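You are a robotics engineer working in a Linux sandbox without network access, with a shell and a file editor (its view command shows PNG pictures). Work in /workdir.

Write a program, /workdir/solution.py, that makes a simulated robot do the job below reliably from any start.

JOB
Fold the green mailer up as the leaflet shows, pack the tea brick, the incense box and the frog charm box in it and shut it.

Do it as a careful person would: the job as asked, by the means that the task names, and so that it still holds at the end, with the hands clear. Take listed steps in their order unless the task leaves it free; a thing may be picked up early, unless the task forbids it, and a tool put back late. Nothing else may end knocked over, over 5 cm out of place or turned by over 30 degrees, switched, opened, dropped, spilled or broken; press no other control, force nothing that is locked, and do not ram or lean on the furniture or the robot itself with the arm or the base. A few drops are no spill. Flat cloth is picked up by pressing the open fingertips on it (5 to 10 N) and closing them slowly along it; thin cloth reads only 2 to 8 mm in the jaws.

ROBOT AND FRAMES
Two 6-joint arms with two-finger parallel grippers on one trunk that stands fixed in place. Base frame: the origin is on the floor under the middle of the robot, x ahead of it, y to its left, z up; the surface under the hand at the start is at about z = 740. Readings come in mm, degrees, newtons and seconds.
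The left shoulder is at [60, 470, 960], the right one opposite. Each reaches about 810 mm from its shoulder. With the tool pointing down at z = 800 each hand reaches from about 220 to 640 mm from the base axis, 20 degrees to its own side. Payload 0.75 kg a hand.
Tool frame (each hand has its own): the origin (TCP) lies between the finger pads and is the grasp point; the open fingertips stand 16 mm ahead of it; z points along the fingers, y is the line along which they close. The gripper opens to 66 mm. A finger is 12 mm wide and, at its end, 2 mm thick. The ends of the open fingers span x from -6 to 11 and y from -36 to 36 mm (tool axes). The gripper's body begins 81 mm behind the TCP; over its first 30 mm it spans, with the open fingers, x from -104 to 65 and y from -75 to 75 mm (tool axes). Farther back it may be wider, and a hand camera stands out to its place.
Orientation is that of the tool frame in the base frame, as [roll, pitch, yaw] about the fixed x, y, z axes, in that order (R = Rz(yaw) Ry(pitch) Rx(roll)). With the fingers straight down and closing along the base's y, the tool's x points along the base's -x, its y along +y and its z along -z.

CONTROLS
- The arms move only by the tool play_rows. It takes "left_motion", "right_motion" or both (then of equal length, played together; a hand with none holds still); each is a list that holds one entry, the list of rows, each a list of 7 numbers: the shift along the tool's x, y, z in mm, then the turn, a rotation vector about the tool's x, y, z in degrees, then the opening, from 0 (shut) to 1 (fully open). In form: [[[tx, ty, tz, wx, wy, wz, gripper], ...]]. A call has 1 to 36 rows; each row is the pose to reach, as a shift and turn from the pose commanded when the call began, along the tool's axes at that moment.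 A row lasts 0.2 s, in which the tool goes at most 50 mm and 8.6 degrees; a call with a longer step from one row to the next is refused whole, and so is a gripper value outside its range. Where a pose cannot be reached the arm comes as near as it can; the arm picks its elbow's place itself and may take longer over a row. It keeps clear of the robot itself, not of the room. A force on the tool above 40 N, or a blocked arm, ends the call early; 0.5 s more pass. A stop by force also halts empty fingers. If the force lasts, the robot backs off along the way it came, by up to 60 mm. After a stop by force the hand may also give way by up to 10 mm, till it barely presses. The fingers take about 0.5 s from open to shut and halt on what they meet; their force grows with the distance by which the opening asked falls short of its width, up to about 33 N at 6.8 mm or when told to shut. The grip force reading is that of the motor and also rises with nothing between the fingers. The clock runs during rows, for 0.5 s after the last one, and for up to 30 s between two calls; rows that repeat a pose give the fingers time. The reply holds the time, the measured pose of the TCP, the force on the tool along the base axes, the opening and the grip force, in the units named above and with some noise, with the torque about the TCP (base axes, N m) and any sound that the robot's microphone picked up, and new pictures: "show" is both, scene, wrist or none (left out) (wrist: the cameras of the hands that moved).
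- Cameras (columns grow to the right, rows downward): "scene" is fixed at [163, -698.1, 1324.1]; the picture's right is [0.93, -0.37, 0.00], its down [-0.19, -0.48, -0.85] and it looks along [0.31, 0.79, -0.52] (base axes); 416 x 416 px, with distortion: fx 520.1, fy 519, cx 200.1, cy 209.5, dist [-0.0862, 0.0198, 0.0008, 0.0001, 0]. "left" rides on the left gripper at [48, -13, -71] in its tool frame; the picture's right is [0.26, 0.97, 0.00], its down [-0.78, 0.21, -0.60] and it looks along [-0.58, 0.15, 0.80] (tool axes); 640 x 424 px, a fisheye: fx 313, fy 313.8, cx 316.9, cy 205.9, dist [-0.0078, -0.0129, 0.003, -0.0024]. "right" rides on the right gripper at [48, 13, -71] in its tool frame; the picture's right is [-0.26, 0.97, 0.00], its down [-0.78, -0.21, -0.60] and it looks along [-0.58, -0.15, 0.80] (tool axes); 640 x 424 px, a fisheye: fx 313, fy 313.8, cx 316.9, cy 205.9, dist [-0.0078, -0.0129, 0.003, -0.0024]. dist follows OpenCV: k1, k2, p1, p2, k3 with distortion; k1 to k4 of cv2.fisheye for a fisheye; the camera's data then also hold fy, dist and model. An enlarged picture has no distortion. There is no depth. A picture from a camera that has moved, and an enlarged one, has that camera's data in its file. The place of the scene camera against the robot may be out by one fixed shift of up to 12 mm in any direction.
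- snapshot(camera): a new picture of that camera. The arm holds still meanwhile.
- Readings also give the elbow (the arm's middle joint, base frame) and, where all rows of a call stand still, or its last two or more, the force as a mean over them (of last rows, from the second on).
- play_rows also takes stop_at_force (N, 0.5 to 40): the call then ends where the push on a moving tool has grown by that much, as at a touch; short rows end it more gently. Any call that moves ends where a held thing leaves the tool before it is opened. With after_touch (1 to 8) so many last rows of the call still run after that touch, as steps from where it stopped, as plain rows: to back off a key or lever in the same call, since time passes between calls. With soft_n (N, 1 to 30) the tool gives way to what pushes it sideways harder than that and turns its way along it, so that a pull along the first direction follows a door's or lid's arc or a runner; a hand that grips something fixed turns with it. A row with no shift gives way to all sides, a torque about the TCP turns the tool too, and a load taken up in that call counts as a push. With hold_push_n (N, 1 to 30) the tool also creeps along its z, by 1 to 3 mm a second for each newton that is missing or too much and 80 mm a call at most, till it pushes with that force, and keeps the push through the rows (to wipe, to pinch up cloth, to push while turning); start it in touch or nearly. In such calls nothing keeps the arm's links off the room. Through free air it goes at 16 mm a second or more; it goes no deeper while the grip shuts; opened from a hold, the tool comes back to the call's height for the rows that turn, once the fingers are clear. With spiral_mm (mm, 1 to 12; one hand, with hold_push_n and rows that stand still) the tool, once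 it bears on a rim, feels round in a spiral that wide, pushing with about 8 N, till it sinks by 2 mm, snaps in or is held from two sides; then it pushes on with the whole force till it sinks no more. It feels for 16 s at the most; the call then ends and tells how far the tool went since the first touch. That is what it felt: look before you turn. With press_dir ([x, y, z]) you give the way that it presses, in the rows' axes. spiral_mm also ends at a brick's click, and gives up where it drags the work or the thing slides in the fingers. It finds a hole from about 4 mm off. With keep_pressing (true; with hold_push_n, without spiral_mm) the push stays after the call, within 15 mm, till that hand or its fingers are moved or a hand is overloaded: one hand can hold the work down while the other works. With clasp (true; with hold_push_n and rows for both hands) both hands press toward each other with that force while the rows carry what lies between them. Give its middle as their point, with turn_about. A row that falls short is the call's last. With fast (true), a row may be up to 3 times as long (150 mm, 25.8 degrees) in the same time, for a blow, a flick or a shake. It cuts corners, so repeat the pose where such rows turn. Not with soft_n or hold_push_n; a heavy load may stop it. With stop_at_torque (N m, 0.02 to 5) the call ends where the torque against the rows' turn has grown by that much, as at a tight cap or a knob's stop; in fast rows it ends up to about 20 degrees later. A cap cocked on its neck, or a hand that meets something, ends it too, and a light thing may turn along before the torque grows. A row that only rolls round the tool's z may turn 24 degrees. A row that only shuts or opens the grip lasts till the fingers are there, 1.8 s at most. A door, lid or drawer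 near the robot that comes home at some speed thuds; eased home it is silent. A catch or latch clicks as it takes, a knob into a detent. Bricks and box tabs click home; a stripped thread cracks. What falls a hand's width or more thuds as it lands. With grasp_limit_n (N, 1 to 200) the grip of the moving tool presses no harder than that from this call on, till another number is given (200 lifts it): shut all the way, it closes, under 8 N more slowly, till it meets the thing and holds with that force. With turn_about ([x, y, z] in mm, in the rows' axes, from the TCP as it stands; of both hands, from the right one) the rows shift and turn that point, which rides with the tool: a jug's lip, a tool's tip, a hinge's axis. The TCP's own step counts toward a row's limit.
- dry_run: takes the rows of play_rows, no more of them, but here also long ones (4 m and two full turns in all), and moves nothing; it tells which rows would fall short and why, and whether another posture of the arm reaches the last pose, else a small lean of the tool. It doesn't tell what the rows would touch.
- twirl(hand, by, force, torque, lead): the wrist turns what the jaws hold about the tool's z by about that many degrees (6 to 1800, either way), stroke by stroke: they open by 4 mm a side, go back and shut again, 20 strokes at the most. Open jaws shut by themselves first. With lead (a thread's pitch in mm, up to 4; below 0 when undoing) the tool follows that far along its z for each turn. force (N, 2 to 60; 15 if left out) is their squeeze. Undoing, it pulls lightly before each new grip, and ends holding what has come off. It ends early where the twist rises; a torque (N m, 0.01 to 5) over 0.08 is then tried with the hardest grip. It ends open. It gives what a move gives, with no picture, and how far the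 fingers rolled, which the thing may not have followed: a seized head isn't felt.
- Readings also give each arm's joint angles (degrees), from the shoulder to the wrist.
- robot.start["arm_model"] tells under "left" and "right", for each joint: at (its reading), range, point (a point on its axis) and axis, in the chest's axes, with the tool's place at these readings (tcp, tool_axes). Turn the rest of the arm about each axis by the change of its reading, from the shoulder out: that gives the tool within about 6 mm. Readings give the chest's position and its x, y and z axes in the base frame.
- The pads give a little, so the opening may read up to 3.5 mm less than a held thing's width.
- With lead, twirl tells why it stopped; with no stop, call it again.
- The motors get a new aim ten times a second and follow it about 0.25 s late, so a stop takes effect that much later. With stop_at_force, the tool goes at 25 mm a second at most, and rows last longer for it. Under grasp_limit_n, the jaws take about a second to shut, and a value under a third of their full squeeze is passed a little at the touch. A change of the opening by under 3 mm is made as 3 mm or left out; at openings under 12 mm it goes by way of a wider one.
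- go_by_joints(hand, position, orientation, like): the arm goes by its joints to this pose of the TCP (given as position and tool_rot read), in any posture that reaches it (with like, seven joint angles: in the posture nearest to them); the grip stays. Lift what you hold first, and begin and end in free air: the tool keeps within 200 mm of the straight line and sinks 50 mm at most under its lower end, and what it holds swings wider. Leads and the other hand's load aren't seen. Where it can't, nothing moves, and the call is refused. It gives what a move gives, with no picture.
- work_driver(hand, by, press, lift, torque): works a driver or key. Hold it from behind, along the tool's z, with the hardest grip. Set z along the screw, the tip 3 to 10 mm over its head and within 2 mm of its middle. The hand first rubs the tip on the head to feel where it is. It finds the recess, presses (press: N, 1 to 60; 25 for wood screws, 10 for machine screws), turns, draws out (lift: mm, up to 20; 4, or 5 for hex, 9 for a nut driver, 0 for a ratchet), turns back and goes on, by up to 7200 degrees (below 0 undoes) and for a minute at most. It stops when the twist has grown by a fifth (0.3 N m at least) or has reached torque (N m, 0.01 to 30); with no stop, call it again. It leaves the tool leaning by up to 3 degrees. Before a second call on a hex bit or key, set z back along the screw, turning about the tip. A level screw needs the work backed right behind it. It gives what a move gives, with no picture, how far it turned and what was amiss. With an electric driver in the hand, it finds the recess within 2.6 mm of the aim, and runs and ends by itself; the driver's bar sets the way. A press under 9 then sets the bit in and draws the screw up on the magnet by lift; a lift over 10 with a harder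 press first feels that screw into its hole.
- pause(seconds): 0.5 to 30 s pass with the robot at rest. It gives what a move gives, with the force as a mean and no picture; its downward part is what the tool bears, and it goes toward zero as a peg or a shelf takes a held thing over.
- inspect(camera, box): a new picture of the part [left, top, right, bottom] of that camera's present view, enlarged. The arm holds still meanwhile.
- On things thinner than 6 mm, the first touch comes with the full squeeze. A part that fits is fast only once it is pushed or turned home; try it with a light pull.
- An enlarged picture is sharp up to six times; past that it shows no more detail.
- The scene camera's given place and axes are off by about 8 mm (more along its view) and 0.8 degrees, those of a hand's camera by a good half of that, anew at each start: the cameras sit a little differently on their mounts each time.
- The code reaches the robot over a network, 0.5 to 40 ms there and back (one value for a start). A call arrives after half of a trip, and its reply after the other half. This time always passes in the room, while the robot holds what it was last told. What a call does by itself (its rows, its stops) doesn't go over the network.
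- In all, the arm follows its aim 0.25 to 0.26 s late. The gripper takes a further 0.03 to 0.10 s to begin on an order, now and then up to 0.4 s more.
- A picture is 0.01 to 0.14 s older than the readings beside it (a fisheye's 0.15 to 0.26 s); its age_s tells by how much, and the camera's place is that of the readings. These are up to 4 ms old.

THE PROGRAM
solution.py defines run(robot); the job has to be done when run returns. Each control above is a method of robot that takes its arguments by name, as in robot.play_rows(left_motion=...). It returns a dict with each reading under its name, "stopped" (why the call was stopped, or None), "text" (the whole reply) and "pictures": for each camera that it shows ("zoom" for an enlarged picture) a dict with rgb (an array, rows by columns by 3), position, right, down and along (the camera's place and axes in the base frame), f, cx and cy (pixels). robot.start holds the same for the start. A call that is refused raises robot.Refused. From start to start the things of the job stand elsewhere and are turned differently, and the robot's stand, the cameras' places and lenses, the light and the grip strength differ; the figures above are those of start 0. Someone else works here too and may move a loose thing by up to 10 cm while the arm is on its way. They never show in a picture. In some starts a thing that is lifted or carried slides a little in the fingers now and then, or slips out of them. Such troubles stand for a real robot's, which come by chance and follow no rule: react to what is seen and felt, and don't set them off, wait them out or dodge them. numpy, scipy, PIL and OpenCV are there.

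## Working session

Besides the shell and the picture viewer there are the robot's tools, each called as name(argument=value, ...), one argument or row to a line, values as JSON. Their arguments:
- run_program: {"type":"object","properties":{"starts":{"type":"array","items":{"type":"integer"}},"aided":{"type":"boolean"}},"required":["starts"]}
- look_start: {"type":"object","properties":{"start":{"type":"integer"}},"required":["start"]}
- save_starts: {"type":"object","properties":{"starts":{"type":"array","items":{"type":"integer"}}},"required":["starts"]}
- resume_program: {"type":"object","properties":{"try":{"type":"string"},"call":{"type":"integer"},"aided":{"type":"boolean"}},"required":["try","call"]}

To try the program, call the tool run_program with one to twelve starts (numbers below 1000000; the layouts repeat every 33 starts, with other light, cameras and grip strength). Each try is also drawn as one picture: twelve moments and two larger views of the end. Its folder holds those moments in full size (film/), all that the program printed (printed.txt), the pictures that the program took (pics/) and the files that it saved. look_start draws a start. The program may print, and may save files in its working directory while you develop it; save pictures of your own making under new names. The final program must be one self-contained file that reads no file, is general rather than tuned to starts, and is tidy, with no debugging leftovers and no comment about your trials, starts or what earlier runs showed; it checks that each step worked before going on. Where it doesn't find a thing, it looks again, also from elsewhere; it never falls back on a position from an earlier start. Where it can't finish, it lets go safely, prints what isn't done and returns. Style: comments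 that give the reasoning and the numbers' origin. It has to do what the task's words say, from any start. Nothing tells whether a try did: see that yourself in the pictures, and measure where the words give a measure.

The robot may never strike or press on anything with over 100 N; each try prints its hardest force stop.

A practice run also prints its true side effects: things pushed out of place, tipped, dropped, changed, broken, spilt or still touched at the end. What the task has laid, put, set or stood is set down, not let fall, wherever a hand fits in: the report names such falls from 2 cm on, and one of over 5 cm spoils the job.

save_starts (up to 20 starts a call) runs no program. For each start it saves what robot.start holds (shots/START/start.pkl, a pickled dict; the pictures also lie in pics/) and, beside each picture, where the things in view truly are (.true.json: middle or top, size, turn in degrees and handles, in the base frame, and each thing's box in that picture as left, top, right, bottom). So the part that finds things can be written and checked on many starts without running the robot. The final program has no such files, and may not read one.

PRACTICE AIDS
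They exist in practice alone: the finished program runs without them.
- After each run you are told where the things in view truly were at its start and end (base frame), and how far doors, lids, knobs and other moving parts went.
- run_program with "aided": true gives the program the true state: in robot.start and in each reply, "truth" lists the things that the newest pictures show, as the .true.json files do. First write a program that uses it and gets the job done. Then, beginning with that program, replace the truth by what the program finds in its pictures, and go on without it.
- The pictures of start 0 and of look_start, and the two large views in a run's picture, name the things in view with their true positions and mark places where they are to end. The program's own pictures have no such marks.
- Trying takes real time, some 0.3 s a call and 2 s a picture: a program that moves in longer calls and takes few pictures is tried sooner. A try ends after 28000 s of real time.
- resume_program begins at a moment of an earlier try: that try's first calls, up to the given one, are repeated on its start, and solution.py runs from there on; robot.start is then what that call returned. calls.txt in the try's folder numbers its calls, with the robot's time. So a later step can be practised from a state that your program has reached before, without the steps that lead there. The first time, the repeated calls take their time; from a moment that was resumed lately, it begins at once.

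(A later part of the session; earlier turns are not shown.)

```bash
cd /workdir; for s in 42 44 48; do echo == $s; grep 'TROUBLE' runs/104_start$s/trace.txt | cut -c1-200; done; for s in 34 46; do echo == $s; grep -v 'choose\|press \[' runs/104_start$s/trace.txt | sed -n '/mark pack/,$p' | cut -c1-200 | head -70; done
```

```text
== 42
573 TROUBLE Trouble('the right hand cannot reach [ -6. -38.  93.]') ['<lambda>:1973', 'put_in:1825', 'go:928', 'track:866']
600 TROUBLE Trouble('the right hand cannot reach [ -6. -38.  93.]') ['<lambda>:1973', 'put_in:1825', 'go:928', 'track:866']
627 TROUBLE Trouble('the right hand cannot reach [ -6. -38.  93.]') ['<lambda>:1973', 'put_in:1825', 'go:928', 'track:866']
644 TROUBLE Trouble('packing the incense box') ['trial:2149', 'pack:1973', 'achieve:1869']
== 44
585 TROUBLE Trouble('the right hand cannot reach [ -6. -38.  93.]') ['<lambda>:1973', 'put_in:1825', 'go:928', 'track:866']
612 TROUBLE Trouble('the right hand cannot reach [ -6. -38.  93.]') ['<lambda>:1973', 'put_in:1825', 'go:928', 'track:866']
639 TROUBLE Trouble('the right hand cannot reach [ -6. -38.  93.]') ['<lambda>:1973', 'put_in:1825', 'go:928', 'track:866']
656 TROUBLE Trouble('packing the incense box') ['trial:2149', 'pack:1973', 'achieve:1869']
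== 48
397 TROUBLE Trouble('the mailer is not where it was') ['<lambda>:1957', 'roll_side:1565', 'stays_rolled:1516', 'check_hold:1192']
600 TROUBLE Trouble('the right hand cannot reach [-3. 18. 95.]') ['<lambda>:1973', 'put_in:1825', 'go:928', 'track:866']
629 TROUBLE Trouble('the right hand cannot reach [-3. 18. 95.]') ['<lambda>:1973', 'put_in:1825', 'go:928', 'track:866']
658 TROUBLE Trouble('the right hand cannot reach [-3. 18. 95.]') ['<lambda>:1973', 'put_in:1825', 'go:928', 'track:866']
675 TROUBLE Trouble('packing the incense box') ['trial:2149', 'pack:1973', 'achieve:1869']
== 34
591 == mark pack t 1764.9
593 look 2 0 mis 0 d -0.2 -0.4 -0.3
593 # folding the tuck flap 1 stage 0 [0] m 410 8 3 
598    front held at -38 201 237 miss -0.3 -0.4 3.0 F 0 -1 1 gap 64.0 | oF -6 -4 21 | m 409.3 8.3 3.9 0.0 
599 look 1 0 mis 0 d 0.5 -0.2 -0.3
603    pinched at 48 46 197 miss 0.2 0.3 -1.3 F 2 -0 0 gap 1.9 | oF -4 -5 20 | m 409.6 8.5 3.8 0.0 
604    rolled at 19 47 154 miss -1.4 1.2 0.2 F -3 5 1 gap 1.9 | oF -4 -4 20 | m 409.6 8.5 3.8 0.0 tuck=110
616 look 2 0 mis 0 d -0.0 -0.6 -0.4 tuck=56
616 # folding the tuck flap 1 stage 1 [1] m 409 6 3 tuck=57
616 == mark tuck t 1834.0
616 # folding the wings 1 stage 0 [0] m 409 6 3 
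616      pin [-10. -85.  70.] [ 0.4 -0.  -0.9] 8.6
622 look 1 0 mis 0 d 0.5 -0.3 -0.4
625    wing at 46 43 117 miss -2.1 0.8 -3.0 F -2 2 -1 gap 10.4 | oF 1 1 17 | m 408.8 8.0 4.8 0.0 lid=-1 W+=168
626 ! ['stopped in row 1 (left hand): the held thing left the tool; the commanded pose is now the measured one']
635 look 2 0 mis 0 d 0.1 -1.4 -0.3 W+=97
635 # folding the wings 1 stage 1 [1] m 408 6 4 back=90 W+=98
635 # folding the wings -1 stage 0 [0] m 408 6 4 
635      pin [-10. -85.  70.] [ 0.   0.6 -0.8] 11.3
640 look 1 0 mis 0 d -0.2 -1.3 -0.3
643    wing at 49 42 118 miss -1.2 0.5 -2.7 F -1 -0 -1 gap 9.6 | oF -0 1 13 | m 407.9 6.4 3.1 1.0 W-=170
650 look 2 0 mis 0 d -0.2 -0.8 -0.3 W-=94
650 # folding the wings -1 stage 1 [1] m 407 6 3 W-=93
650 == mark wings t 1928.5
650 # shutting the lid 1 stage 0 [0] m 407 6 3 
650      pin [ 10. -85.  70.] [ 0.   0.7 -0.7] 10.0
658 look 1 0 mis 0 d -0.4 -0.2 -0.4
661    carried at -17 -13 104 miss -4.6 -2.9 -3.2 F -3 -1 2 gap 38.5 | oF 1 2 27 | m 407.6 6.0 3.1 0.0 lid=52 tuck=114
662 ! ['stopped in row 11 (left hand): the held thing left the tool; the commanded pose is now the measured one']
665    entered at -31 -13 84 miss -2.8 -2.6 -1.7 F -0 -1 1 gap 34.0 | oF 2 1 26 | m 408.0 6.0 3.3 0.0 lid=73 tuck=103
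666    down at -42 -8 81 miss 7.9 2.3 7.2 F 2 3 11 gap 65.9 | oF -0 -0 27 | m 408.2 6.0 3.1 0.0 lid=81 tuck=98
668    pressed at -42 -7 80 miss 7.8 2.6 6.7 F 3 2 22 gap 65.9 | oF 1 -0 26 | m 408.2 6.0 3.1 0.0 
679 LOOK 2 0 mis 0 d 259.1 242.2 62.2 lid=62 tuck=90 WRONG lid=79-17 tuck=99-9 W-=104-9
679 # shutting the lid 1 stage 0 [1] m 829 10 -52 lid=79 W-=104 T-=85 I-=77
679 # sliding the mailer into place 1 stage 0 [0] m 829 10 -52 
679 TROUBLE Trouble('the blank lies out of reach') ['<lambda>:1889', 'slide:1265']
679 # sliding the mailer into place 1 stage 0 [1] m 829 10 -52 
679 TROUBLE Trouble('the blank lies out of reach') ['<lambda>:1889', 'slide:1265']
679 # sliding the mailer into place 1 stage 0 [2] m 829 10 -52 
679 TROUBLE Trouble('the blank lies out of reach') ['<lambda>:1889', 'slide:1265']
679 # sliding the mailer into place 1 stage 0 [3] m 829 10 -52 
679 TROUBLE Trouble('the blank lies out of reach') ['<lambda>:1889', 'slide:1265']
679 # sliding the mailer into place 1 stage 0 [4] m 829 10 -52 
679 TROUBLE Trouble('the blank lies out of reach') ['<lambda>:1889', 'slide:1265']
679 # sliding the mailer into place 1 stage 0 [5] m 829 10 -52 
679 TROUBLE Trouble('sliding the mailer into place') ['keep_in_place:1903', 'place_blank:1888', 'achieve:1869']
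679 # shutting the lid 1 stage 0 [2] m 829 10 -52 
679 # sliding the mailer into place 1 stage 0 [0] m 829 10 -52 
679 TROUBLE Trouble('the blank lies out of reach') ['<lambda>:1889', 'slide:1265']
679 # sliding the mailer into place 1 stage 0 [1] m 829 10 -52 
679 TROUBLE Trouble('the blank lies out of reach') ['<lambda>:1889', 'slide:1265']
679 # sliding the mailer into place 1 stage 0 [2] m 829 10 -52 
679 TROUBLE Trouble('the blank lies out of reach') ['<lambda>:1889', 'slide:1265']
679 # sliding the mailer into place 1 stage 0 [3] m 829 10 -52 
679 TROUBLE Trouble('the blank lies out of reach') ['<lambda>:1889', 'slide:1265']
679 # sliding the mailer into place 1 stage 0 [4] m 829 10 -52 
679 TROUBLE Trouble('the blank lies out of reach') ['<lambda>:1889', 'slide:1265']
679 # sliding the mailer into place 1 stage 0 [5] m 829 10 -52 
679 TROUBLE Trouble('sliding the mailer into place') ['keep_in_place:1903', 'place_blank:1888', 'achieve:1869']
679 # shutting the lid 1 stage 0 [3] m 829 10 -52 
679 TROUBLE Trouble('shutting the lid') ['trial:2149', 'close_lid:1988', 'achieve:1869']
== 46
581 == mark pack t 1713.4
583 look 2 0 mis 0 d 0.0 -0.6 -0.3
583 # folding the tuck flap 1 stage 0 [0] m 407 -1 -2 
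586    front held at -60 206 227 miss 1.3 -1.2 1.3 F 1 0 -1 gap 63.6 | oF -2 -4 20 | m 406.7 -5.0 -4.3 0.0 T-=92 I-=88
587 look 1 0 mis 0 d 0.8 -0.1 -0.5
589    pinched at 48 45 198 miss 0.4 -0.5 -0.7 F 3 -2 -1 gap 1.9 | oF -0 1 20 | m 407.0 -5.0 -4.4 0.0 lid=-1
590    rolled at 18 45 154 miss -3.0 -1.2 0.6 F -3 1 1 gap 1.9 | oF -0 -1 20 | m 407.0 -5.0 -4.4 0.0 lid=1 tuck=111
598 look 2 0 mis 0 d -0.1 -0.5 -0.3 tuck=57
598 # folding the tuck flap 1 stage 1 [1] m 410 -4 -4 tuck=58
598 == mark tuck t 1752.3
598 # folding the wings 1 stage 0 [0] m 410 -4 -4 
598      pin [-10. -85.  70.] [ 0.4 -0.  -0.9] 8.6
604 look 1 0 mis 0 d 0.3 0.0 -0.1
607    wing at 48 42 119 miss -1.5 0.2 -1.1 F 1 -0 -2 gap 9.2 | oF 0 0 18 | m 404.9 -5.9 -3.1 1.0 lid=-2 W+=170 T-=95 I-=85
614 look 2 0 mis 0 d -0.3 -0.4 -0.5 W+=95
614 # folding the wings 1 stage 1 [1] m 408 -4 -3 W+=94
614 # folding the wings -1 stage 0 [0] m 408 -4 -3 
614      pin [-10. -85.  70.] [ 0.   0.6 -0.8] 11.3
621 look 1 0 mis 0 d -0.5 -0.8 -0.4
624    wing at 50 43 119 miss -1.1 0.9 -2.1 F -3 1 -1 gap 9.2 | oF 1 -1 14 | m 404.0 -7.0 -3.9 1.0 W-=170
633 look 2 0 mis 0 d -0.2 -1.0 -0.4 W-=94
633 # folding the wings -1 stage 1 [1] m 407 -5 -4 W-=93
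633 == mark wings t 1849.4
633 # shutting the lid 1 stage 0 [0] m 407 -5 -4 
633      pin [ 10. -85.  70.] [ 0.   0.7 -0.7] 9.8
638 look 1 0 mis 0 d 0.2 -0.6 -0.5
638 TROUBLE Trouble('the left hand cannot make its stroke') ['<lambda>:1988', 'shut:1645', 'prepare:1227', 'approach:1019']
643 LOOK 2 0 mis 18748 d 17.8 3.4 36.6 front=46 back=57 WRONG front=90-44 back=89-32
643 # shutting the lid 1 stage 0 [1] m 300 -164 31 T-=74 I-=106
643 # sliding the mailer into place 1 stage 0 [0] m 300 -164 31 
643 TROUBLE Trouble('the blank lies out of reach') ['<lambda>:1889', 'slide:1265']
643 # sliding the mailer into place 1 stage 0 [1] m 300 -164 31 
643 TROUBLE Trouble('the blank lies out of reach') ['<lambda>:1889', 'slide:1265']
643 # sliding the mailer into place 1 stage 0 [2] m 300 -164 31 
643 TROUBLE Trouble('the blank lies out of reach') ['<lambda>:1889', 'slide:1265']
643 # sliding the mailer into place 1 stage 0 [3] m 300 -164 31 
643 TROUBLE Trouble('the blank lies out of reach') ['<lambda>:1889', 'slide:1265']
643 # sliding the mailer into place 1 stage 0 [4] m 300 -164 31 
643 TROUBLE Trouble('the blank lies out of reach') ['<lambda>:1889', 'slide:1265']
643 # sliding the mailer into place 1 stage 0 [5] m 300 -164 31 
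643 TROUBLE Trouble('sliding the mailer into place') ['keep_in_place:1903', 'place_blank:1888', 'achieve:1869']
643 # shutting the lid 1 stage 0 [2] m 300 -164 31 
643 # sliding the mailer into place 1 stage 0 [0] m 300 -164 31 
643 TROUBLE Trouble('the blank lies out of reach') ['<lambda>:1889', 'slide:1265']
643 # sliding the mailer into place 1 stage 0 [1] m 300 -164 31 
643 TROUBLE Trouble('the blank lies out of reach') ['<lambda>:1889', 'slide:1265']
643 # sliding the mailer into place 1 stage 0 [2] m 300 -164 31 
643 TROUBLE Trouble('the blank lies out of reach') ['<lambda>:1889', 'slide:1265']
643 # sliding the mailer into place 1 stage 0 [3] m 300 -164 31 
643 TROUBLE Trouble('the blank lies out of reach') ['<lambda>:1889', 'slide:1265']
643 # sliding the mailer into place 1 stage 0 [4] m 300 -164 31 
643 TROUBLE Trouble('the blank lies out of reach') ['<lambda>:1889', 'slide:1265']
643 # sliding the mailer into place 1 stage 0 [5] m 300 -164 31 
643 TROUBLE Trouble('sliding the mailer into place') ['keep_in_place:1903', 'place_blank:1888', 'achieve:1869']
643 # shutting the lid 1 stage 0 [3] m 300 -164 31 
643 TROUBLE Trouble('shutting the lid') ['trial:2149', 'close_lid:1988', 'achieve:1869']
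```

View /workdir/runs/104_start34/film.png

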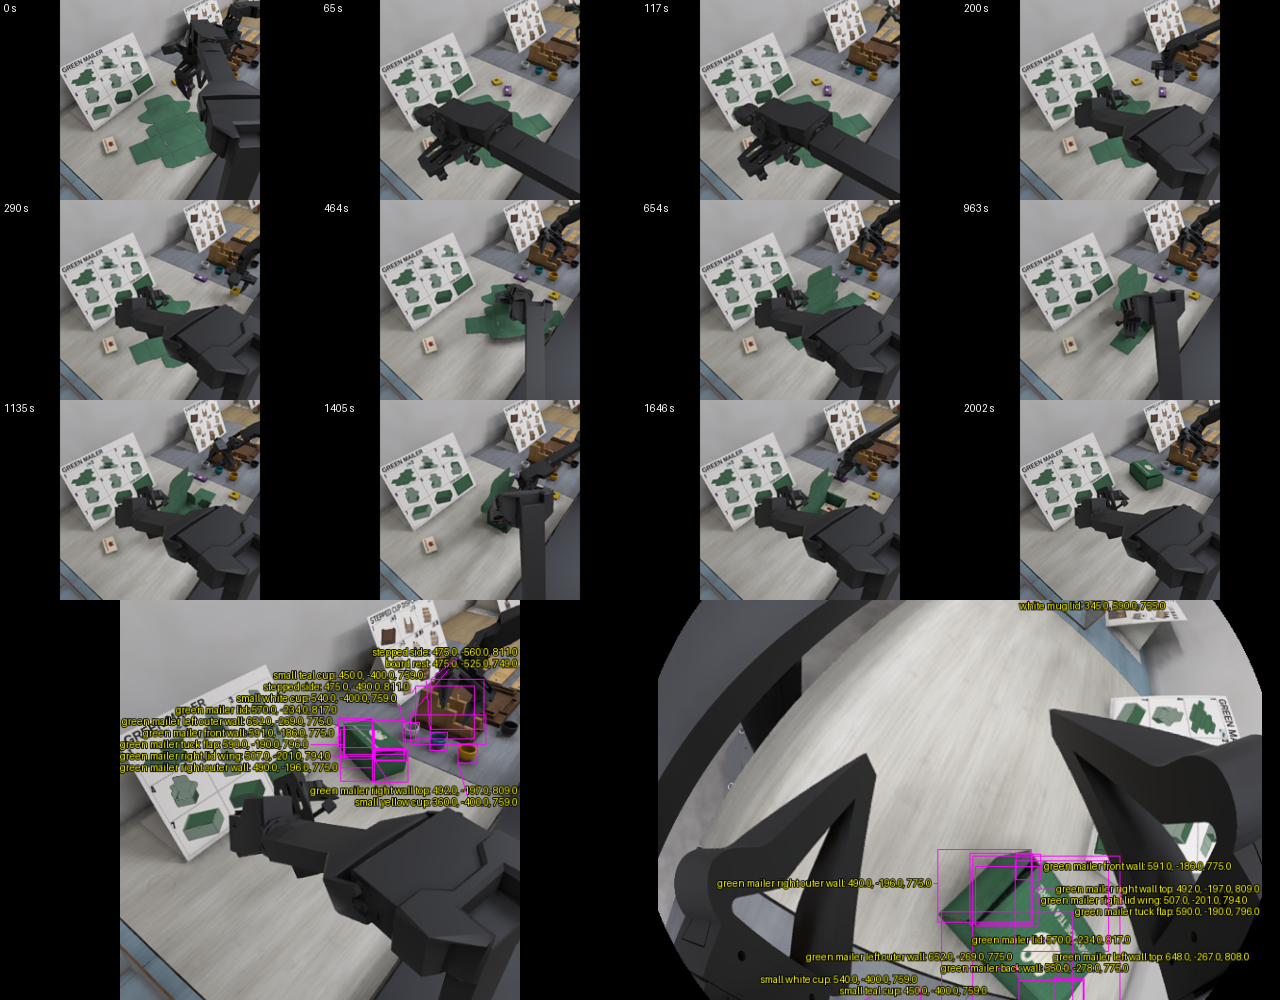

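```bash
cd /workdir; sed -n '665,682p' runs/104_start34/calls.txt | cut -c1-200; echo; sed -n '632,646p' runs/104_start46/calls.txt | cut -c1-200; cat dev/ds.py | head -60
```

```text
665 1970.5 s play_rows
666 1974.9 s play_rows
667 1976.4 s play_rows
668 1977.9 s play_rows
669 1980.1 s play_rows
670 1981.4 s play_rows
671 1983.5 s play_rows
672 1985.0 s play_rows
673 1987.2 s play_rows
674 1991.7 s play_rows
675 1994.7 s play_rows
676 1997.2 s go_by_joints
677 2001.7 s play_rows
678 2001.8 s snapshot
679 2001.8 s snapshot

632 1849.4 s snapshot
633 1849.5 s snapshot
634 1855.7 s play_rows
635 1857.6 s play_rows
636 1859.9 s play_rows
637 1861.4 s play_rows
638 1861.4 s snapshot
639 1862.9 s play_rows
640 1865.0 s play_rows
641 1867.6 s play_rows
642 1867.6 s snapshot
643 1867.6 s snapshot
# dataset helpers: exec'd after the solution's source
import pickle,glob,sys,os,time
src=''.join(open(f).read() for f in sorted(glob.glob('/workdir/src/[a-s]_*.py')))+open('/workdir/src/z_dev.py').read()
open('/workdir/tmp/all_ds.py','w').write(src)
exec(compile(src,'/workdir/tmp/all_ds.py','exec'))
def sheet(ims,cols,width,path='/workdir/tmp/s.png'):
    ims=[cv2.resize(im,(width,int(width*im.shape[0]/im.shape[1])),interpolation=cv2.INTER_AREA) for im in ims]
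    h=max(im.shape[0] for im in ims); out=np.zeros((h*-(-len(ims)//cols),width*cols,3),np.uint8)
    for k,im in enumerate(ims): out[k//cols*h:k//cols*h+im.shape[0],k%cols*width:(k%cols+1)*width]=im
    Image.fromarray(out).save(path)
def label(im,text):
    im=np.ascontiguousarray(im).copy(); cv2.putText(im,text,(4,22),0,.7,(255,255,0),2); return im
def load(run):
    D=pickle.load(open(f'/workdir/tmp/ds_{run}.pkl','rb'))
    class R: start=D['start']
    b=Job(R)
    C=pickle.load(open(f'/workdir/tmp/cal_{run}.pkl','rb')); m,old=vec(*C['m']),vec(*C['old']); R=rz(m[2]-old[2])[:2,:2]
    D['fixp']=lambda xy:R@(np.array(xy[:2])-old[:2])+m[:2]; D['fix']=lambda t:Mailer(*D['fixp'](t),t[2]+m[2]-old[2],t[3]); D['dyaw']=m[2]-old[2]; D['watch']={}
    for k,a in b.arms.items(): a.errors=C['errors'][k]
    for k,q,p in D['survey']:
        if np.allclose(q,b.WATCH,atol=4):
            p=b.arms[k].camera(developed(p),q); c=fit_camera(p,Mailer(*m),(10,5,3,3)); c=np.zeros(6) if c is None else c*float(os.environ.get('WC',1))
            D['watch'][k]=c,Sight(shifted(p,c),Mailer(*m)).other_green()
    return b,D
def watched(b,D,o):
    pics=[]
    for a,q,p in restore(b,o):
        c,og=D['watch'][a.sign]; p['votes'][og]=np.minimum(p['votes'][og],0); pics.append(shifted(a.camera(p,q),c))
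    return pics
def restore(b,o):
    for k,a in b.arms.items(): a.__dict__.update(o['arm'][k])
    b.mailer=Mailer(*o['prior']); b.face(o['side'])
    return [(b.arms[k],q,developed(p)) for k,q,p in o['views']]
def wire(pic,m,scale=1,color=(255,0,255),span=0):
    im=cv2.resize(pic['rgb'],None,fx=scale,fy=scale,interpolation=cv2.INTER_CUBIC); S=Sight(pic,m)
    for u,v in (S.pixels(EDGE_PANELS,EDGE_POINTS)+.5)*scale-.5: cv2.circle(im,(int(u),int(v)),0,color,-1)
    if span:
        M=S.matches(span)
        for (u,v),e in zip((M[2]+.5)*scale-.5,S.misses(M)): cv2.circle(im,(int(u),int(v)),1,(255,255,0) if abs(e)<1 else (255,0,0) if e>0 else (0,0,255),-1)
    return im
def true_item(D,o,name):
    t=o['T'][name]; off=o['off']; xy=D['fixp'](rz(off[2])[:2,:2]@t['centre'][:2]+off[:2])
    return np.r_[xy,t['foot_top_z'][0]],t['yaw']+off[2]+D['dyaw'],t
```

```bash
cd /workdir; cat > dev/hold.py <<'E'
# hold.py run_start n0 n1 side : the hand's tip in the true mailer frame
exec(open('/workdir/dev/ds.py').read())
d,n0,n1,k=sys.argv[1],int(sys.argv[2]),int(sys.argv[3]),int(sys.argv[4])
L=pickle.load(open(f'/workdir/runs/{d}/log.pkl','rb'))
class R: start=L[0] if 'arm_model' in L[0] else pickle.load(open('/workdir/shots/14/start.pkl','rb'))
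b=Dev(R); b.T={}
for e in L:
    for t in e.get('truth') or []: b.T[t['name'].replace('green mailer ','')]=dict(t,n=e['n'])
    if n0<=e['n']<=n1 and e['control']!='snapshot':
        b.off=e['off']; b.n=e['n']; b.mailer=Mailer(*e['mailer']); b.mailer=b.truth(); a=b.arms[k]; a.__dict__.update(e['arm'][k]); w=b.where(a); F=rz(b.mailer.yaw).T@e.get(a.name+'_wrist_force',NONE)
        print(e['n'],e['control'][:4],'tip',fm(w.at,1),'aim',fm(b.aim(a).at,1),'z',fm(w.axes[:,2],2),'y',fm(w.axes[:,1],2),'gap',a.gap,'F',fm(F),'m',fm((b.mailer.x,b.mailer.y,b.mailer.yaw),1),'tilt',b.T['green mailer']['tilt'],b.changes())
E
OMP_NUM_THREADS=1 python3 dev/hold.py 104_start46 634 641 -1 | cut -c1-170; echo; OMP_NUM_THREADS=1 python3 dev/hold.py 104_start34 652 677 -1 | cut -c1-170;  echo; grep -A1 'shutting the lid 1 stage 0 \[0' runs/*/trace.txt | grep ' pin' | cut -c1-100 | tail -30
```

```text
634 play tip 9.7 -119.2 108.4 aim 9.0 -119.3 107.2 z 0.00 0.67 -0.74 y 0.00 0.74 0.67 gap 0.0 F 1 -0 1 m 406.7 -4.6 -3.7 tilt 0 front=90 back=89 tuck=57 FE+=89 BE+=90 W+=
635 play tip 8.6 -95.9 77.3 aim 9.2 -93.9 78.9 z 0.00 0.66 -0.75 y 0.01 0.75 0.66 gap 0.0 F -3 -3 -1 m 406.7 -4.6 -3.7 tilt 0 
636 play tip 8.8 -86.9 69.2 aim 9.3 -85.9 70.0 z 0.00 0.67 -0.75 y 0.01 0.75 0.67 gap 0.0 F 0 0 0 m 406.7 -4.6 -3.7 tilt 0 
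637 play tip 8.8 -87.6 68.6 aim 8.8 -86.7 69.2 z -0.00 0.66 -0.75 y 0.01 0.75 0.66 gap 0.0 F 4 4 21 m 406.7 -4.8 -3.7 tilt 0 
639 play tip 10.2 -86.8 69.1 aim 9.9 -86.1 69.2 z -0.01 0.67 -0.74 y 0.00 0.74 0.67 gap 0.0 F -1 0 1 m 406.1 -5.3 -4.0 tilt 1 
640 play tip 10.0 -71.6 103.9 aim 10.5 -69.7 106.4 z -0.01 0.67 -0.75 y 0.01 0.75 0.67 gap 0.0 F -0 0 -2 m 401.9 -54.9 -3.8 tilt 12 
641 play tip 79.0 -32.6 223.0 aim 78.4 -32.2 223.2 z -0.18 0.81 -0.56 y 0.61 0.54 0.58 gap 65.9 F 4 1 -2 m 282.3 -167.1 -5.7 tilt 51 lid=-2 T-=74 I-=106

652 go_b tip 144.6 -191.3 199.4 aim 154.0 -370.6 235.2 z 0.64 0.57 -0.51 y -0.51 -0.18 -0.84 gap 30.0 F -5 -2 1 m 407.1 6.4 3.3 tilt 0 front=90 back=89 tuck=56 FE+=89 BE+
653 play tip 9.0 -120.1 107.5 aim 9.6 -119.1 107.2 z 0.00 0.67 -0.74 y -0.00 -0.74 -0.67 gap 0.0 F -2 -1 -1 m 406.9 6.2 3.3 tilt 0 
654 play tip 10.0 -94.3 78.7 aim 9.7 -93.7 78.9 z 0.00 0.67 -0.74 y -0.01 -0.74 -0.67 gap 0.0 F 1 -0 -0 m 406.9 6.2 3.3 tilt 0 
655 play tip 8.8 -86.2 70.6 aim 9.7 -85.7 70.0 z 0.00 0.67 -0.74 y -0.01 -0.74 -0.67 gap 0.0 F -3 -1 1 m 406.9 6.2 3.3 tilt 0 
656 play tip 8.9 -86.6 70.0 aim 8.8 -86.0 70.6 z -0.00 0.67 -0.74 y 0.00 -0.74 -0.67 gap 0.0 F 2 3 18 m 406.9 6.0 3.3 tilt 0 
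657 play tip 8.7 -86.5 69.5 aim 8.6 -85.7 70.6 z 0.00 0.67 -0.75 y 0.00 -0.75 -0.67 gap 0.0 F 1 3 24 m 406.8 5.7 3.5 tilt 0 
659 play tip 9.3 -86.6 69.6 aim 9.3 -85.7 70.6 z 0.00 0.67 -0.74 y 0.00 -0.74 -0.67 gap 0.0 F 1 2 24 m 406.4 5.7 3.3 tilt 0 
660 play tip 9.3 -86.6 69.5 aim 9.2 -85.7 70.6 z -0.00 0.67 -0.74 y 0.00 -0.74 -0.67 gap 0.0 F 2 2 26 m 406.6 5.7 3.2 tilt 0 lid=52 tuck=114
661 play tip 9.3 -86.6 69.6 aim 9.2 -85.7 70.6 z -0.00 0.67 -0.74 y 0.00 -0.74 -0.67 gap 0.0 F 1 2 27 m 406.6 5.7 3.2 tilt 0 
662 play tip 8.7 -86.3 69.9 aim 8.5 -85.7 70.6 z 0.00 0.67 -0.74 y 0.01 -0.74 -0.67 gap 0.0 F 2 0 -0 m 407.1 5.7 3.4 tilt 0 lid=73 tuck=103
663 go_b tip 9.0 -86.7 69.6 aim 8.5 -85.7 70.6 z 0.00 0.67 -0.74 y 0.01 -0.74 -0.67 gap 0.0 F 3 1 23 m 407.1 5.7 3.4 tilt 0 
664 go_b tip 9.0 -86.7 69.6 aim 8.5 -85.7 70.6 z 0.00 0.67 -0.74 y 0.01 -0.74 -0.67 gap 0.0 F 1 2 25 m 407.1 5.7 3.4 tilt 0 
665 play tip 9.0 -86.7 69.6 aim 8.5 -85.7 70.6 z 0.00 0.67 -0.74 y 0.00 -0.74 -0.67 gap 0.0 F 2 1 26 m 407.1 5.7 3.4 tilt 0 
666 play tip 9.1 -86.8 69.6 aim 8.4 -85.6 70.6 z 0.00 0.67 -0.74 y 0.00 -0.74 -0.67 gap 0.0 F -0 -0 27 m 407.3 5.7 3.3 tilt 0 lid=81 tuck=98
667 play tip 9.1 -86.8 69.6 aim 8.4 -85.6 70.6 z 0.00 0.67 -0.74 y 0.00 -0.74 -0.67 gap 0.0 F 1 -0 27 m 407.3 5.7 3.3 tilt 0 
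668 play tip 9.1 -86.8 69.5 aim 8.4 -85.6 70.6 z 0.00 0.67 -0.74 y 0.00 -0.74 -0.67 gap 0.0 F 1 -0 26 m 407.3 5.7 3.3 tilt 0 
669 play tip 9.0 -86.6 69.6 aim 8.4 -85.6 70.6 z 0.00 0.67 -0.74 y 0.00 -0.74 -0.67 gap 0.0 F 0 0 28 m 407.3 5.7 3.3 tilt 0 W+=100
670 play tip 8.9 -86.6 69.5 aim 8.4 -85.6 70.6 z 0.00 0.67 -0.74 y 0.00 -0.74 -0.67 gap 0.0 F -1 -1 28 m 407.3 5.7 3.3 tilt 0 
671 play tip 8.9 -86.7 69.5 aim 8.5 -85.7 70.6 z 0.00 0.67 -0.74 y 0.00 -0.74 -0.67 gap 0.0 F 1 1 27 m 407.1 5.7 3.4 tilt 0 back=91
672 play tip 8.7 -86.2 70.4 aim 8.3 -85.7 70.6 z 0.00 0.67 -0.74 y 0.00 -0.74 -0.67 gap 0.0 F 1 2 0 m 407.4 5.7 3.3 tilt 0 
673 play tip 8.8 -69.6 106.7 aim 8.9 -69.0 107.7 z 0.00 0.67 -0.74 y -0.00 -0.74 -0.67 gap 0.0 F -0 0 -1 m 409.8 -44.3 3.1 tilt 13 W+=98
674 play tip 8.9 -69.2 107.3 aim 9.0 -68.8 107.7 z -0.00 0.67 -0.74 y 0.00 -0.74 -0.67 gap 0.0 F 0 -0 -1 m 409.8 -44.5 3.0 tilt 13 
675 play tip 38.1 -28.8 180.8 aim 38.3 -28.1 185.5 z -0.03 0.86 -0.51 y -0.32 -0.50 -0.81 gap 12.6 F -0 0 -1 m 527.2 -94.7 -44.1 tilt 43 lid=79 W-=104 T-=58 I-=104
676 go_b tip 50.1 -64.1 131.6 aim -68.7 -68.9 185.5 z -0.41 0.37 -0.83 y -0.47 -0.87 -0.15 gap 12.2 F -3 4 -2 m 570.3 -232.1 -113.9 tilt 0 T-=85 I-=77
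677 play tip 64.4 -206.3 231.3 aim 65.1 -205.8 231.9 z -0.73 -0.44 -0.52 y -0.68 0.42 0.60 gap 65.5 F 1 1 -1 m 570.3 -232.1 -113.9 tilt 0 
```

```bash
cd /workdir; for s in 34 36 39 40 42 44 46 48; do echo == $s; grep 'LOOK\|TROUBLE\|^[0-9]* !\|\[[0-9, ]*[2-9][0-9, ]*\] m' runs/104_start$s/trace.txt | grep -v 'held thing\|out of reach\|cannot reach\|sliding\|packing\|shutting' | cut -c1-170 | head -14; done
```

```text
== 34
103 # setting the frog charm box aside 1 stage 1 [2] m 354 115 -27 
372 LOOK 1 0 mis 0 d 0.5 -0.7 -0.3 S+=29 T+=23 I+=12 WRONG T+=1+22 I+=30-19
378 LOOK 2 0 mis 0 d -0.8 -1.1 -0.6 WRONG T+=1+21 I+=30-20
395 ! ['heard: click']
478 ! ['heard: click']
679 LOOK 2 0 mis 0 d 259.1 242.2 62.2 lid=62 tuck=90 WRONG lid=79-17 tuck=99-9 W-=104-9
== 36
317 # folding the ears in 1 stage 1 [2] m 396 2 -0 front=68 FE+=92
435 ! ['heard: click']
443 LOOK 1 1 mis 164 d 1.3 -0.3 0.4 back=88 S+=89 T+=90 I+=90
455 LOOK 1 1 mis 0 d 1.3 -0.1 0.4 S+=90 T+=-6 I+=90 WRONG T+=95-101
523 ! ['heard: click']
== 39
310 # folding the ears in 1 stage 1 [2] m 396 1 -1 front=69 FE+=92
401 ! ['stopped in row 7 (right hand): the force on the tool passed its limit at 40 N (the readings are from after the stop); the commanded pose is now the measured one']
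403 TROUBLE Trouble('a move was cut short: stopped in row 7 (right hand): the force on the tool passed its limit at 40 N (the readings are from after the stop); the comma
433 ! ['heard: click']
453 LOOK 1 1 mis 0 d 1.6 2.0 0.4 S+=91 T+=-6 I+=90 WRONG T+=89-95
520 ! ['heard: click']
== 40
93 # setting the incense box aside 1 stage 1 [2] m 310 67 -35 
407 ! ['heard: click']
492 ! ['heard: click']
== 42
391 ! ['heard: click']
411 LOOK 1 1 mis 0 d 0.2 0.1 -0.6 S+=90 T+=-6 I+=90 WRONG T+=91-97
481 ! ['heard: click']
501 LOOK 1 1 mis 0 d 1.4 -1.5 -1.1 S-=90 T-=-6 I-=90 WRONG T-=88-94
== 44
78 # setting the tea brick aside 1 stage 1 [2] m 300 -23 21 
415 ! ['heard: click']
435 LOOK 1 1 mis 0 d 0.5 0.5 0.2 S+=89 T+=-6 I+=90 WRONG T+=93-99
506 ! ['heard: click']
== 46
384 ! ['heard: click']
404 LOOK 1 1 mis 0 d -0.4 -1.2 -0.1 S+=89 T+=-6 I+=84 WRONG T+=89-95
473 ! ['heard: click']
638 TROUBLE Trouble('the left hand cannot make its stroke') ['<lambda>:1988', 'shut:1645', 'prepare:1227', 'approach:1019']
643 LOOK 2 0 mis 18748 d 17.8 3.4 36.6 front=46 back=57 WRONG front=90-44 back=89-32
== 48
389 LOOK 1 1 mis 1060 d 0.3 -0.7 0.2 S+=89 T+=84 I+=90 WRONG I+=64+26
397 TROUBLE Trouble('the mailer is not where it was') ['<lambda>:1957', 'roll_side:1565', 'stays_rolled:1516', 'check_hold:1192']
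413 ! ['heard: click']
421 LOOK 1 1 mis 0 d 0.1 -0.7 0.1 back=88 S+=87 T+=49 I+=90 WRONG T+=84-35
433 LOOK 1 1 mis 308 d 0.3 -0.9 0.2 S+=89 T+=89 I+=90
441 # raising the side walls and rolling them in 1 stage 3 [1, 1, 2] m 394 -4 -2 
497 ! ['heard: click']
```

```bash
cd /workdir; for s in 34 36 39 40 42 44 46 48; do echo -n "$s: "; grep '# folding the ears in 1 stage 0\|# standing the back wall up . . .\|# raising the side walls and rolling them in 1 stage 0\|# raising the side walls and rolling them in -1 stage 0\|# packing the tea brick . stage 0 .0\|# packing the tea brick -1 stage 0 .0' runs/104_start$s/trace.txt | sed 's/.* m \([-0-9]* [-0-9]* [-0-9]*\).*/(\1)/' | tr '\n' ' '; echo; done; grep -h 'folding the wings.*stage 1' runs/{08[78],103,104}_*/trace.txt | grep -o 'W[+-]=[0-9]*' | cut -d= -f2 | sort -n | tr '\n' ' '; echo
```

```text
34: (402 1 2) (402 2 2) (405 5 3) (406 2 2) (409 7 4) 
36: (412 -2 4) (413 -1 4) (427 -6 -3) (401 4 1) (405 2 0) (406 7 2) 
39: (403 -1 2) (403 -1 2) (416 -7 -4) (402 3 0) (400 -3 -1) (402 -0 -1) 
40: (406 0 2) (405 0 3) (406 -0 2) (406 -3 1) (410 -2 2) 
42: (411 -1 -4) (412 -1 -4) (399 1 -0) (399 1 -1) (399 5 0) 
44: (405 1 -2) (406 2 -2) (413 5 0) (400 2 1) (398 -4 3) 
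46: (411 -2 -5) (411 -1 -5) (399 -1 -1) (401 -4 -3) (406 -3 -2) 
48: (410 0 -3) (411 2 -3) (397 -1 -1) (394 -4 -2) (395 -0 -0) 
83 87 90 91 91 92 92 92 92 92 92 92 93 93 93 93 93 93 93 93 93 94 94 94 94 94 94 94 94 94 94 94 94 94 94 94 94 94 94 94 95 95 95 97 98 
```

```bash
cd /workdir; cp -r src dev/src_104; grep -v 'choose' runs/104_start39/trace.txt | awk '$1>=385 && $1<=436' | cut -c1-170; echo; grep -v 'choose' runs/104_start48/trace.txt | awk '$1>=372 && $1<=441' | cut -c1-170
```

```text
389 look 1 0 mis 0 d 1.5 1.2 0.5 T+=13 I+=13
389 # raising the side walls and rolling them in 1 stage 1 [1, 0, 0] m 401 0 -0 S+=2 T+=3 I+=24
391      pin [  6. -40.   3.] [ 0.2 -0.  -1. ] 12.2
395      press [ 4.  8. 20.]
396 look 1 0 mis 0 d 1.7 1.2 0.6
398    cam at -11 147 54 miss -0.6 3.0 0.4 F -2 3 -1 gap 46.2 | oF 3 4 19 | m 408.4 1.4 -0.5 0.0 S+=11 T+=14 I+=53
399    pinched at -10 165 58 miss 0.1 -1.8 -0.7 F 2 -2 -0 gap 2.0 | oF 3 4 20 | m 408.2 1.4 -0.7 0.0 S+=17 I+=51
400    pulled at -12 115 108 miss -2.0 2.2 -5.1 F -2 3 -7 gap 2.0 | oF -0 1 24 | m 407.6 1.6 -0.3 1.0 S+=69 T+=2 I+=18
401 ! ['stopped in row 7 (right hand): the force on the tool passed its limit at 40 N (the readings are from after the stop); the commanded pose is now the measured one']
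403 TROUBLE Trouble('a move was cut short: stopped in row 7 (right hand): the force on the tool passed its limit at 40 N (the readings are from after the stop); the comma
413 look 2 0 mis 0 d 0.9 1.4 0.2 S+=30 T+=11 I+=21
413 # raising the side walls and rolling them in 1 stage 2 [1, 1, 0] m 398 -2 1 S+=32 T+=4 I+=27
418    front held at -47 207 233 miss -0.5 -0.5 -0.8 F 1 0 0 gap 63.5 | oF -1 -2 12 | m 404.3 -0.2 -0.1 0.0 front=92 back=84
419 look 1 0 mis 0 d 1.3 1.2 0.5 front=92
424    ironed at -18 176 108 miss -0.1 1.0 1.7 F -0 -0 -0 gap 0.0 | oF -1 1 11 | m 404.2 -0.2 -0.0 0.0 BE+=89 S+=48 T+=46 I+=25
426    stood at -12 69 61 miss -0.7 3.7 -0.7 F -3 8 -2 gap 63.5 | oF -2 -4 12 | m 404.4 -0.4 -0.3 0.0 BE+=91 S+=90 T+=56 I+=31
427    rolled at -15 65 47 miss 2.5 -1.6 4.5 F 1 -1 3 gap 47.5 | oF -3 -5 13 | m 407.6 -3.2 -2.2 0.0 FE+=96 T+=63 I+=62
428 ! ['stopped in row 9 (left hand): the held thing left the tool; the commanded pose is now the measured one']
431    over at -1 83 18 miss 2.4 -2.3 7.0 F 1 -1 1 gap 16.0 | oF 1 -0 12 | m 408.6 -2.8 -1.0 0.0 FE+=90 T+=70 I+=105
433 ! ['heard: click']
433    down at -2 84 14 miss 0.2 -1.2 -0.3 F 4 -4 16 gap 9.0 | oF 1 0 10 | m 408.6 -3.0 -1.0 0.0 T+=80 I+=100

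373    ironed at -18 175 107 miss 0.2 0.4 0.9 F 2 -1 -1 gap 0.0 | oF -0 -0 12 | m 388.6 -2.0 -0.2 0.0 BE+=86 S+=46 T+=55 I+=24
375    stood at -12 68 62 miss -0.6 2.4 0.6 F -1 9 -2 gap 64.4 | oF -1 -5 14 | m 388.6 -2.0 -0.2 0.0 BE+=91 S+=90 I+=30
376    rolled at -19 66 47 miss -0.9 -1.0 3.9 F 1 1 1 gap 46.5 | oF -1 -0 12 | m 389.8 -3.6 -1.3 0.0 T+=67 I+=60
377    over at -5 81 15 miss -1.6 -3.8 4.2 F -1 -1 -2 gap 16.4 | oF 1 0 14 | m 390.4 -4.0 -1.6 0.0 FE+=89 T+=71 I+=104
379    down at -7 83 8 miss -4.7 -1.7 -6.2 F -0 -4 10 gap 9.1 | oF 2 3 11 | m 390.2 -4.0 -1.2 0.0 T+=69 I+=111
381    down at -8 84 8 miss -6.1 -1.1 -6.2 F -1 -2 19 gap 8.4 | oF 1 2 11 | m 389.6 -3.0 -1.0 0.0 
389 LOOK 1 1 mis 1060 d 0.3 -0.7 0.2 S+=89 T+=84 I+=90 WRONG I+=64+26
397 look 2 0 mis 0 d -0.1 -0.7 -0.4 front=87 BE+=84 S+=51 T+=52 I+=62
397 TROUBLE Trouble('the mailer is not where it was') ['<lambda>:1957', 'roll_side:1565', 'stays_rolled:1516', 'check_hold:1192']
397 # raising the side walls and rolling them in 1 stage 2 [1, 1, 1] m 394 -1 -1 front=87 BE+=87 S+=51 T+=51 I+=64
402    front held at -32 213 227 miss -0.8 0.2 1.4 F -0 -0 -1 gap 64.0 | oF -1 1 11 | m 385.7 -3.4 -0.6 0.0 front=91
403 look 1 0 mis 0 d 0.9 -0.7 -0.1
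407    ironed at -17 175 109 miss 1.3 0.0 2.8 F 2 -2 -1 gap 0.0 | oF -1 -1 11 | m 385.8 -3.4 -0.7 0.0 S+=43 T+=58 I+=31
409    stood at -11 68 61 miss -0.0 2.8 -0.7 F 1 6 -3 gap 64.0 | oF 0 -4 11 | m 386.8 -3.8 -1.2 0.0 BE+=90 S+=90 I+=44
410    rolled at -19 65 43 miss -0.9 -1.2 0.3 F -1 2 -1 gap 47.6 | oF 0 -0 12 | m 388.4 -5.2 -2.2 0.0 FE+=92 T+=66 I+=64
411    over at -7 79 16 miss -2.8 -5.7 5.4 F 0 -5 5 gap 17.8 | oF 1 -1 12 | m 389.4 -6.2 -2.9 0.0 FE+=89 T+=75 I+=97
413 ! ['heard: click']
413    down at -7 83 9 miss -5.3 -1.9 -5.0 F 2 -6 12 gap 9.1 | oF 1 -0 11 | m 389.4 -6.2 -2.9 0.0 back=88 T+=84
421 LOOK 1 1 mis 0 d 0.1 -0.7 0.1 back=88 S+=87 T+=49 I+=90 WRONG T+=84-35
426    12 at 0 83 72 miss 0.2 -0.3 2.4 F -0 -1 9 gap 0.0 | oF -0 0 12 | m 388.9 -4.9 -2.0 0.0 T+=86 I+=93
427    21 at 0 83 72 miss 0.3 -0.1 1.9 F 3 -3 14 gap 0.0 | oF 2 1 11 | m 388.9 -4.9 -2.0 0.0 T+=92 I+=88
433 LOOK 1 1 mis 308 d 0.3 -0.9 0.2 S+=89 T+=89 I+=90
441 look 2 0 mis 0 d 0.4 -0.9 0.1
441 # raising the side walls and rolling them in 1 stage 3 [1, 1, 2] m 394 -4 -2 
441 == mark side1 t 1288.6
441 # raising the side walls and rolling them in -1 stage 0 [0, 0, 0] m 394 -4 -2 
441      pin [6. 0. 3.] [ 0.2 -0.  -1. ] 6.9
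```

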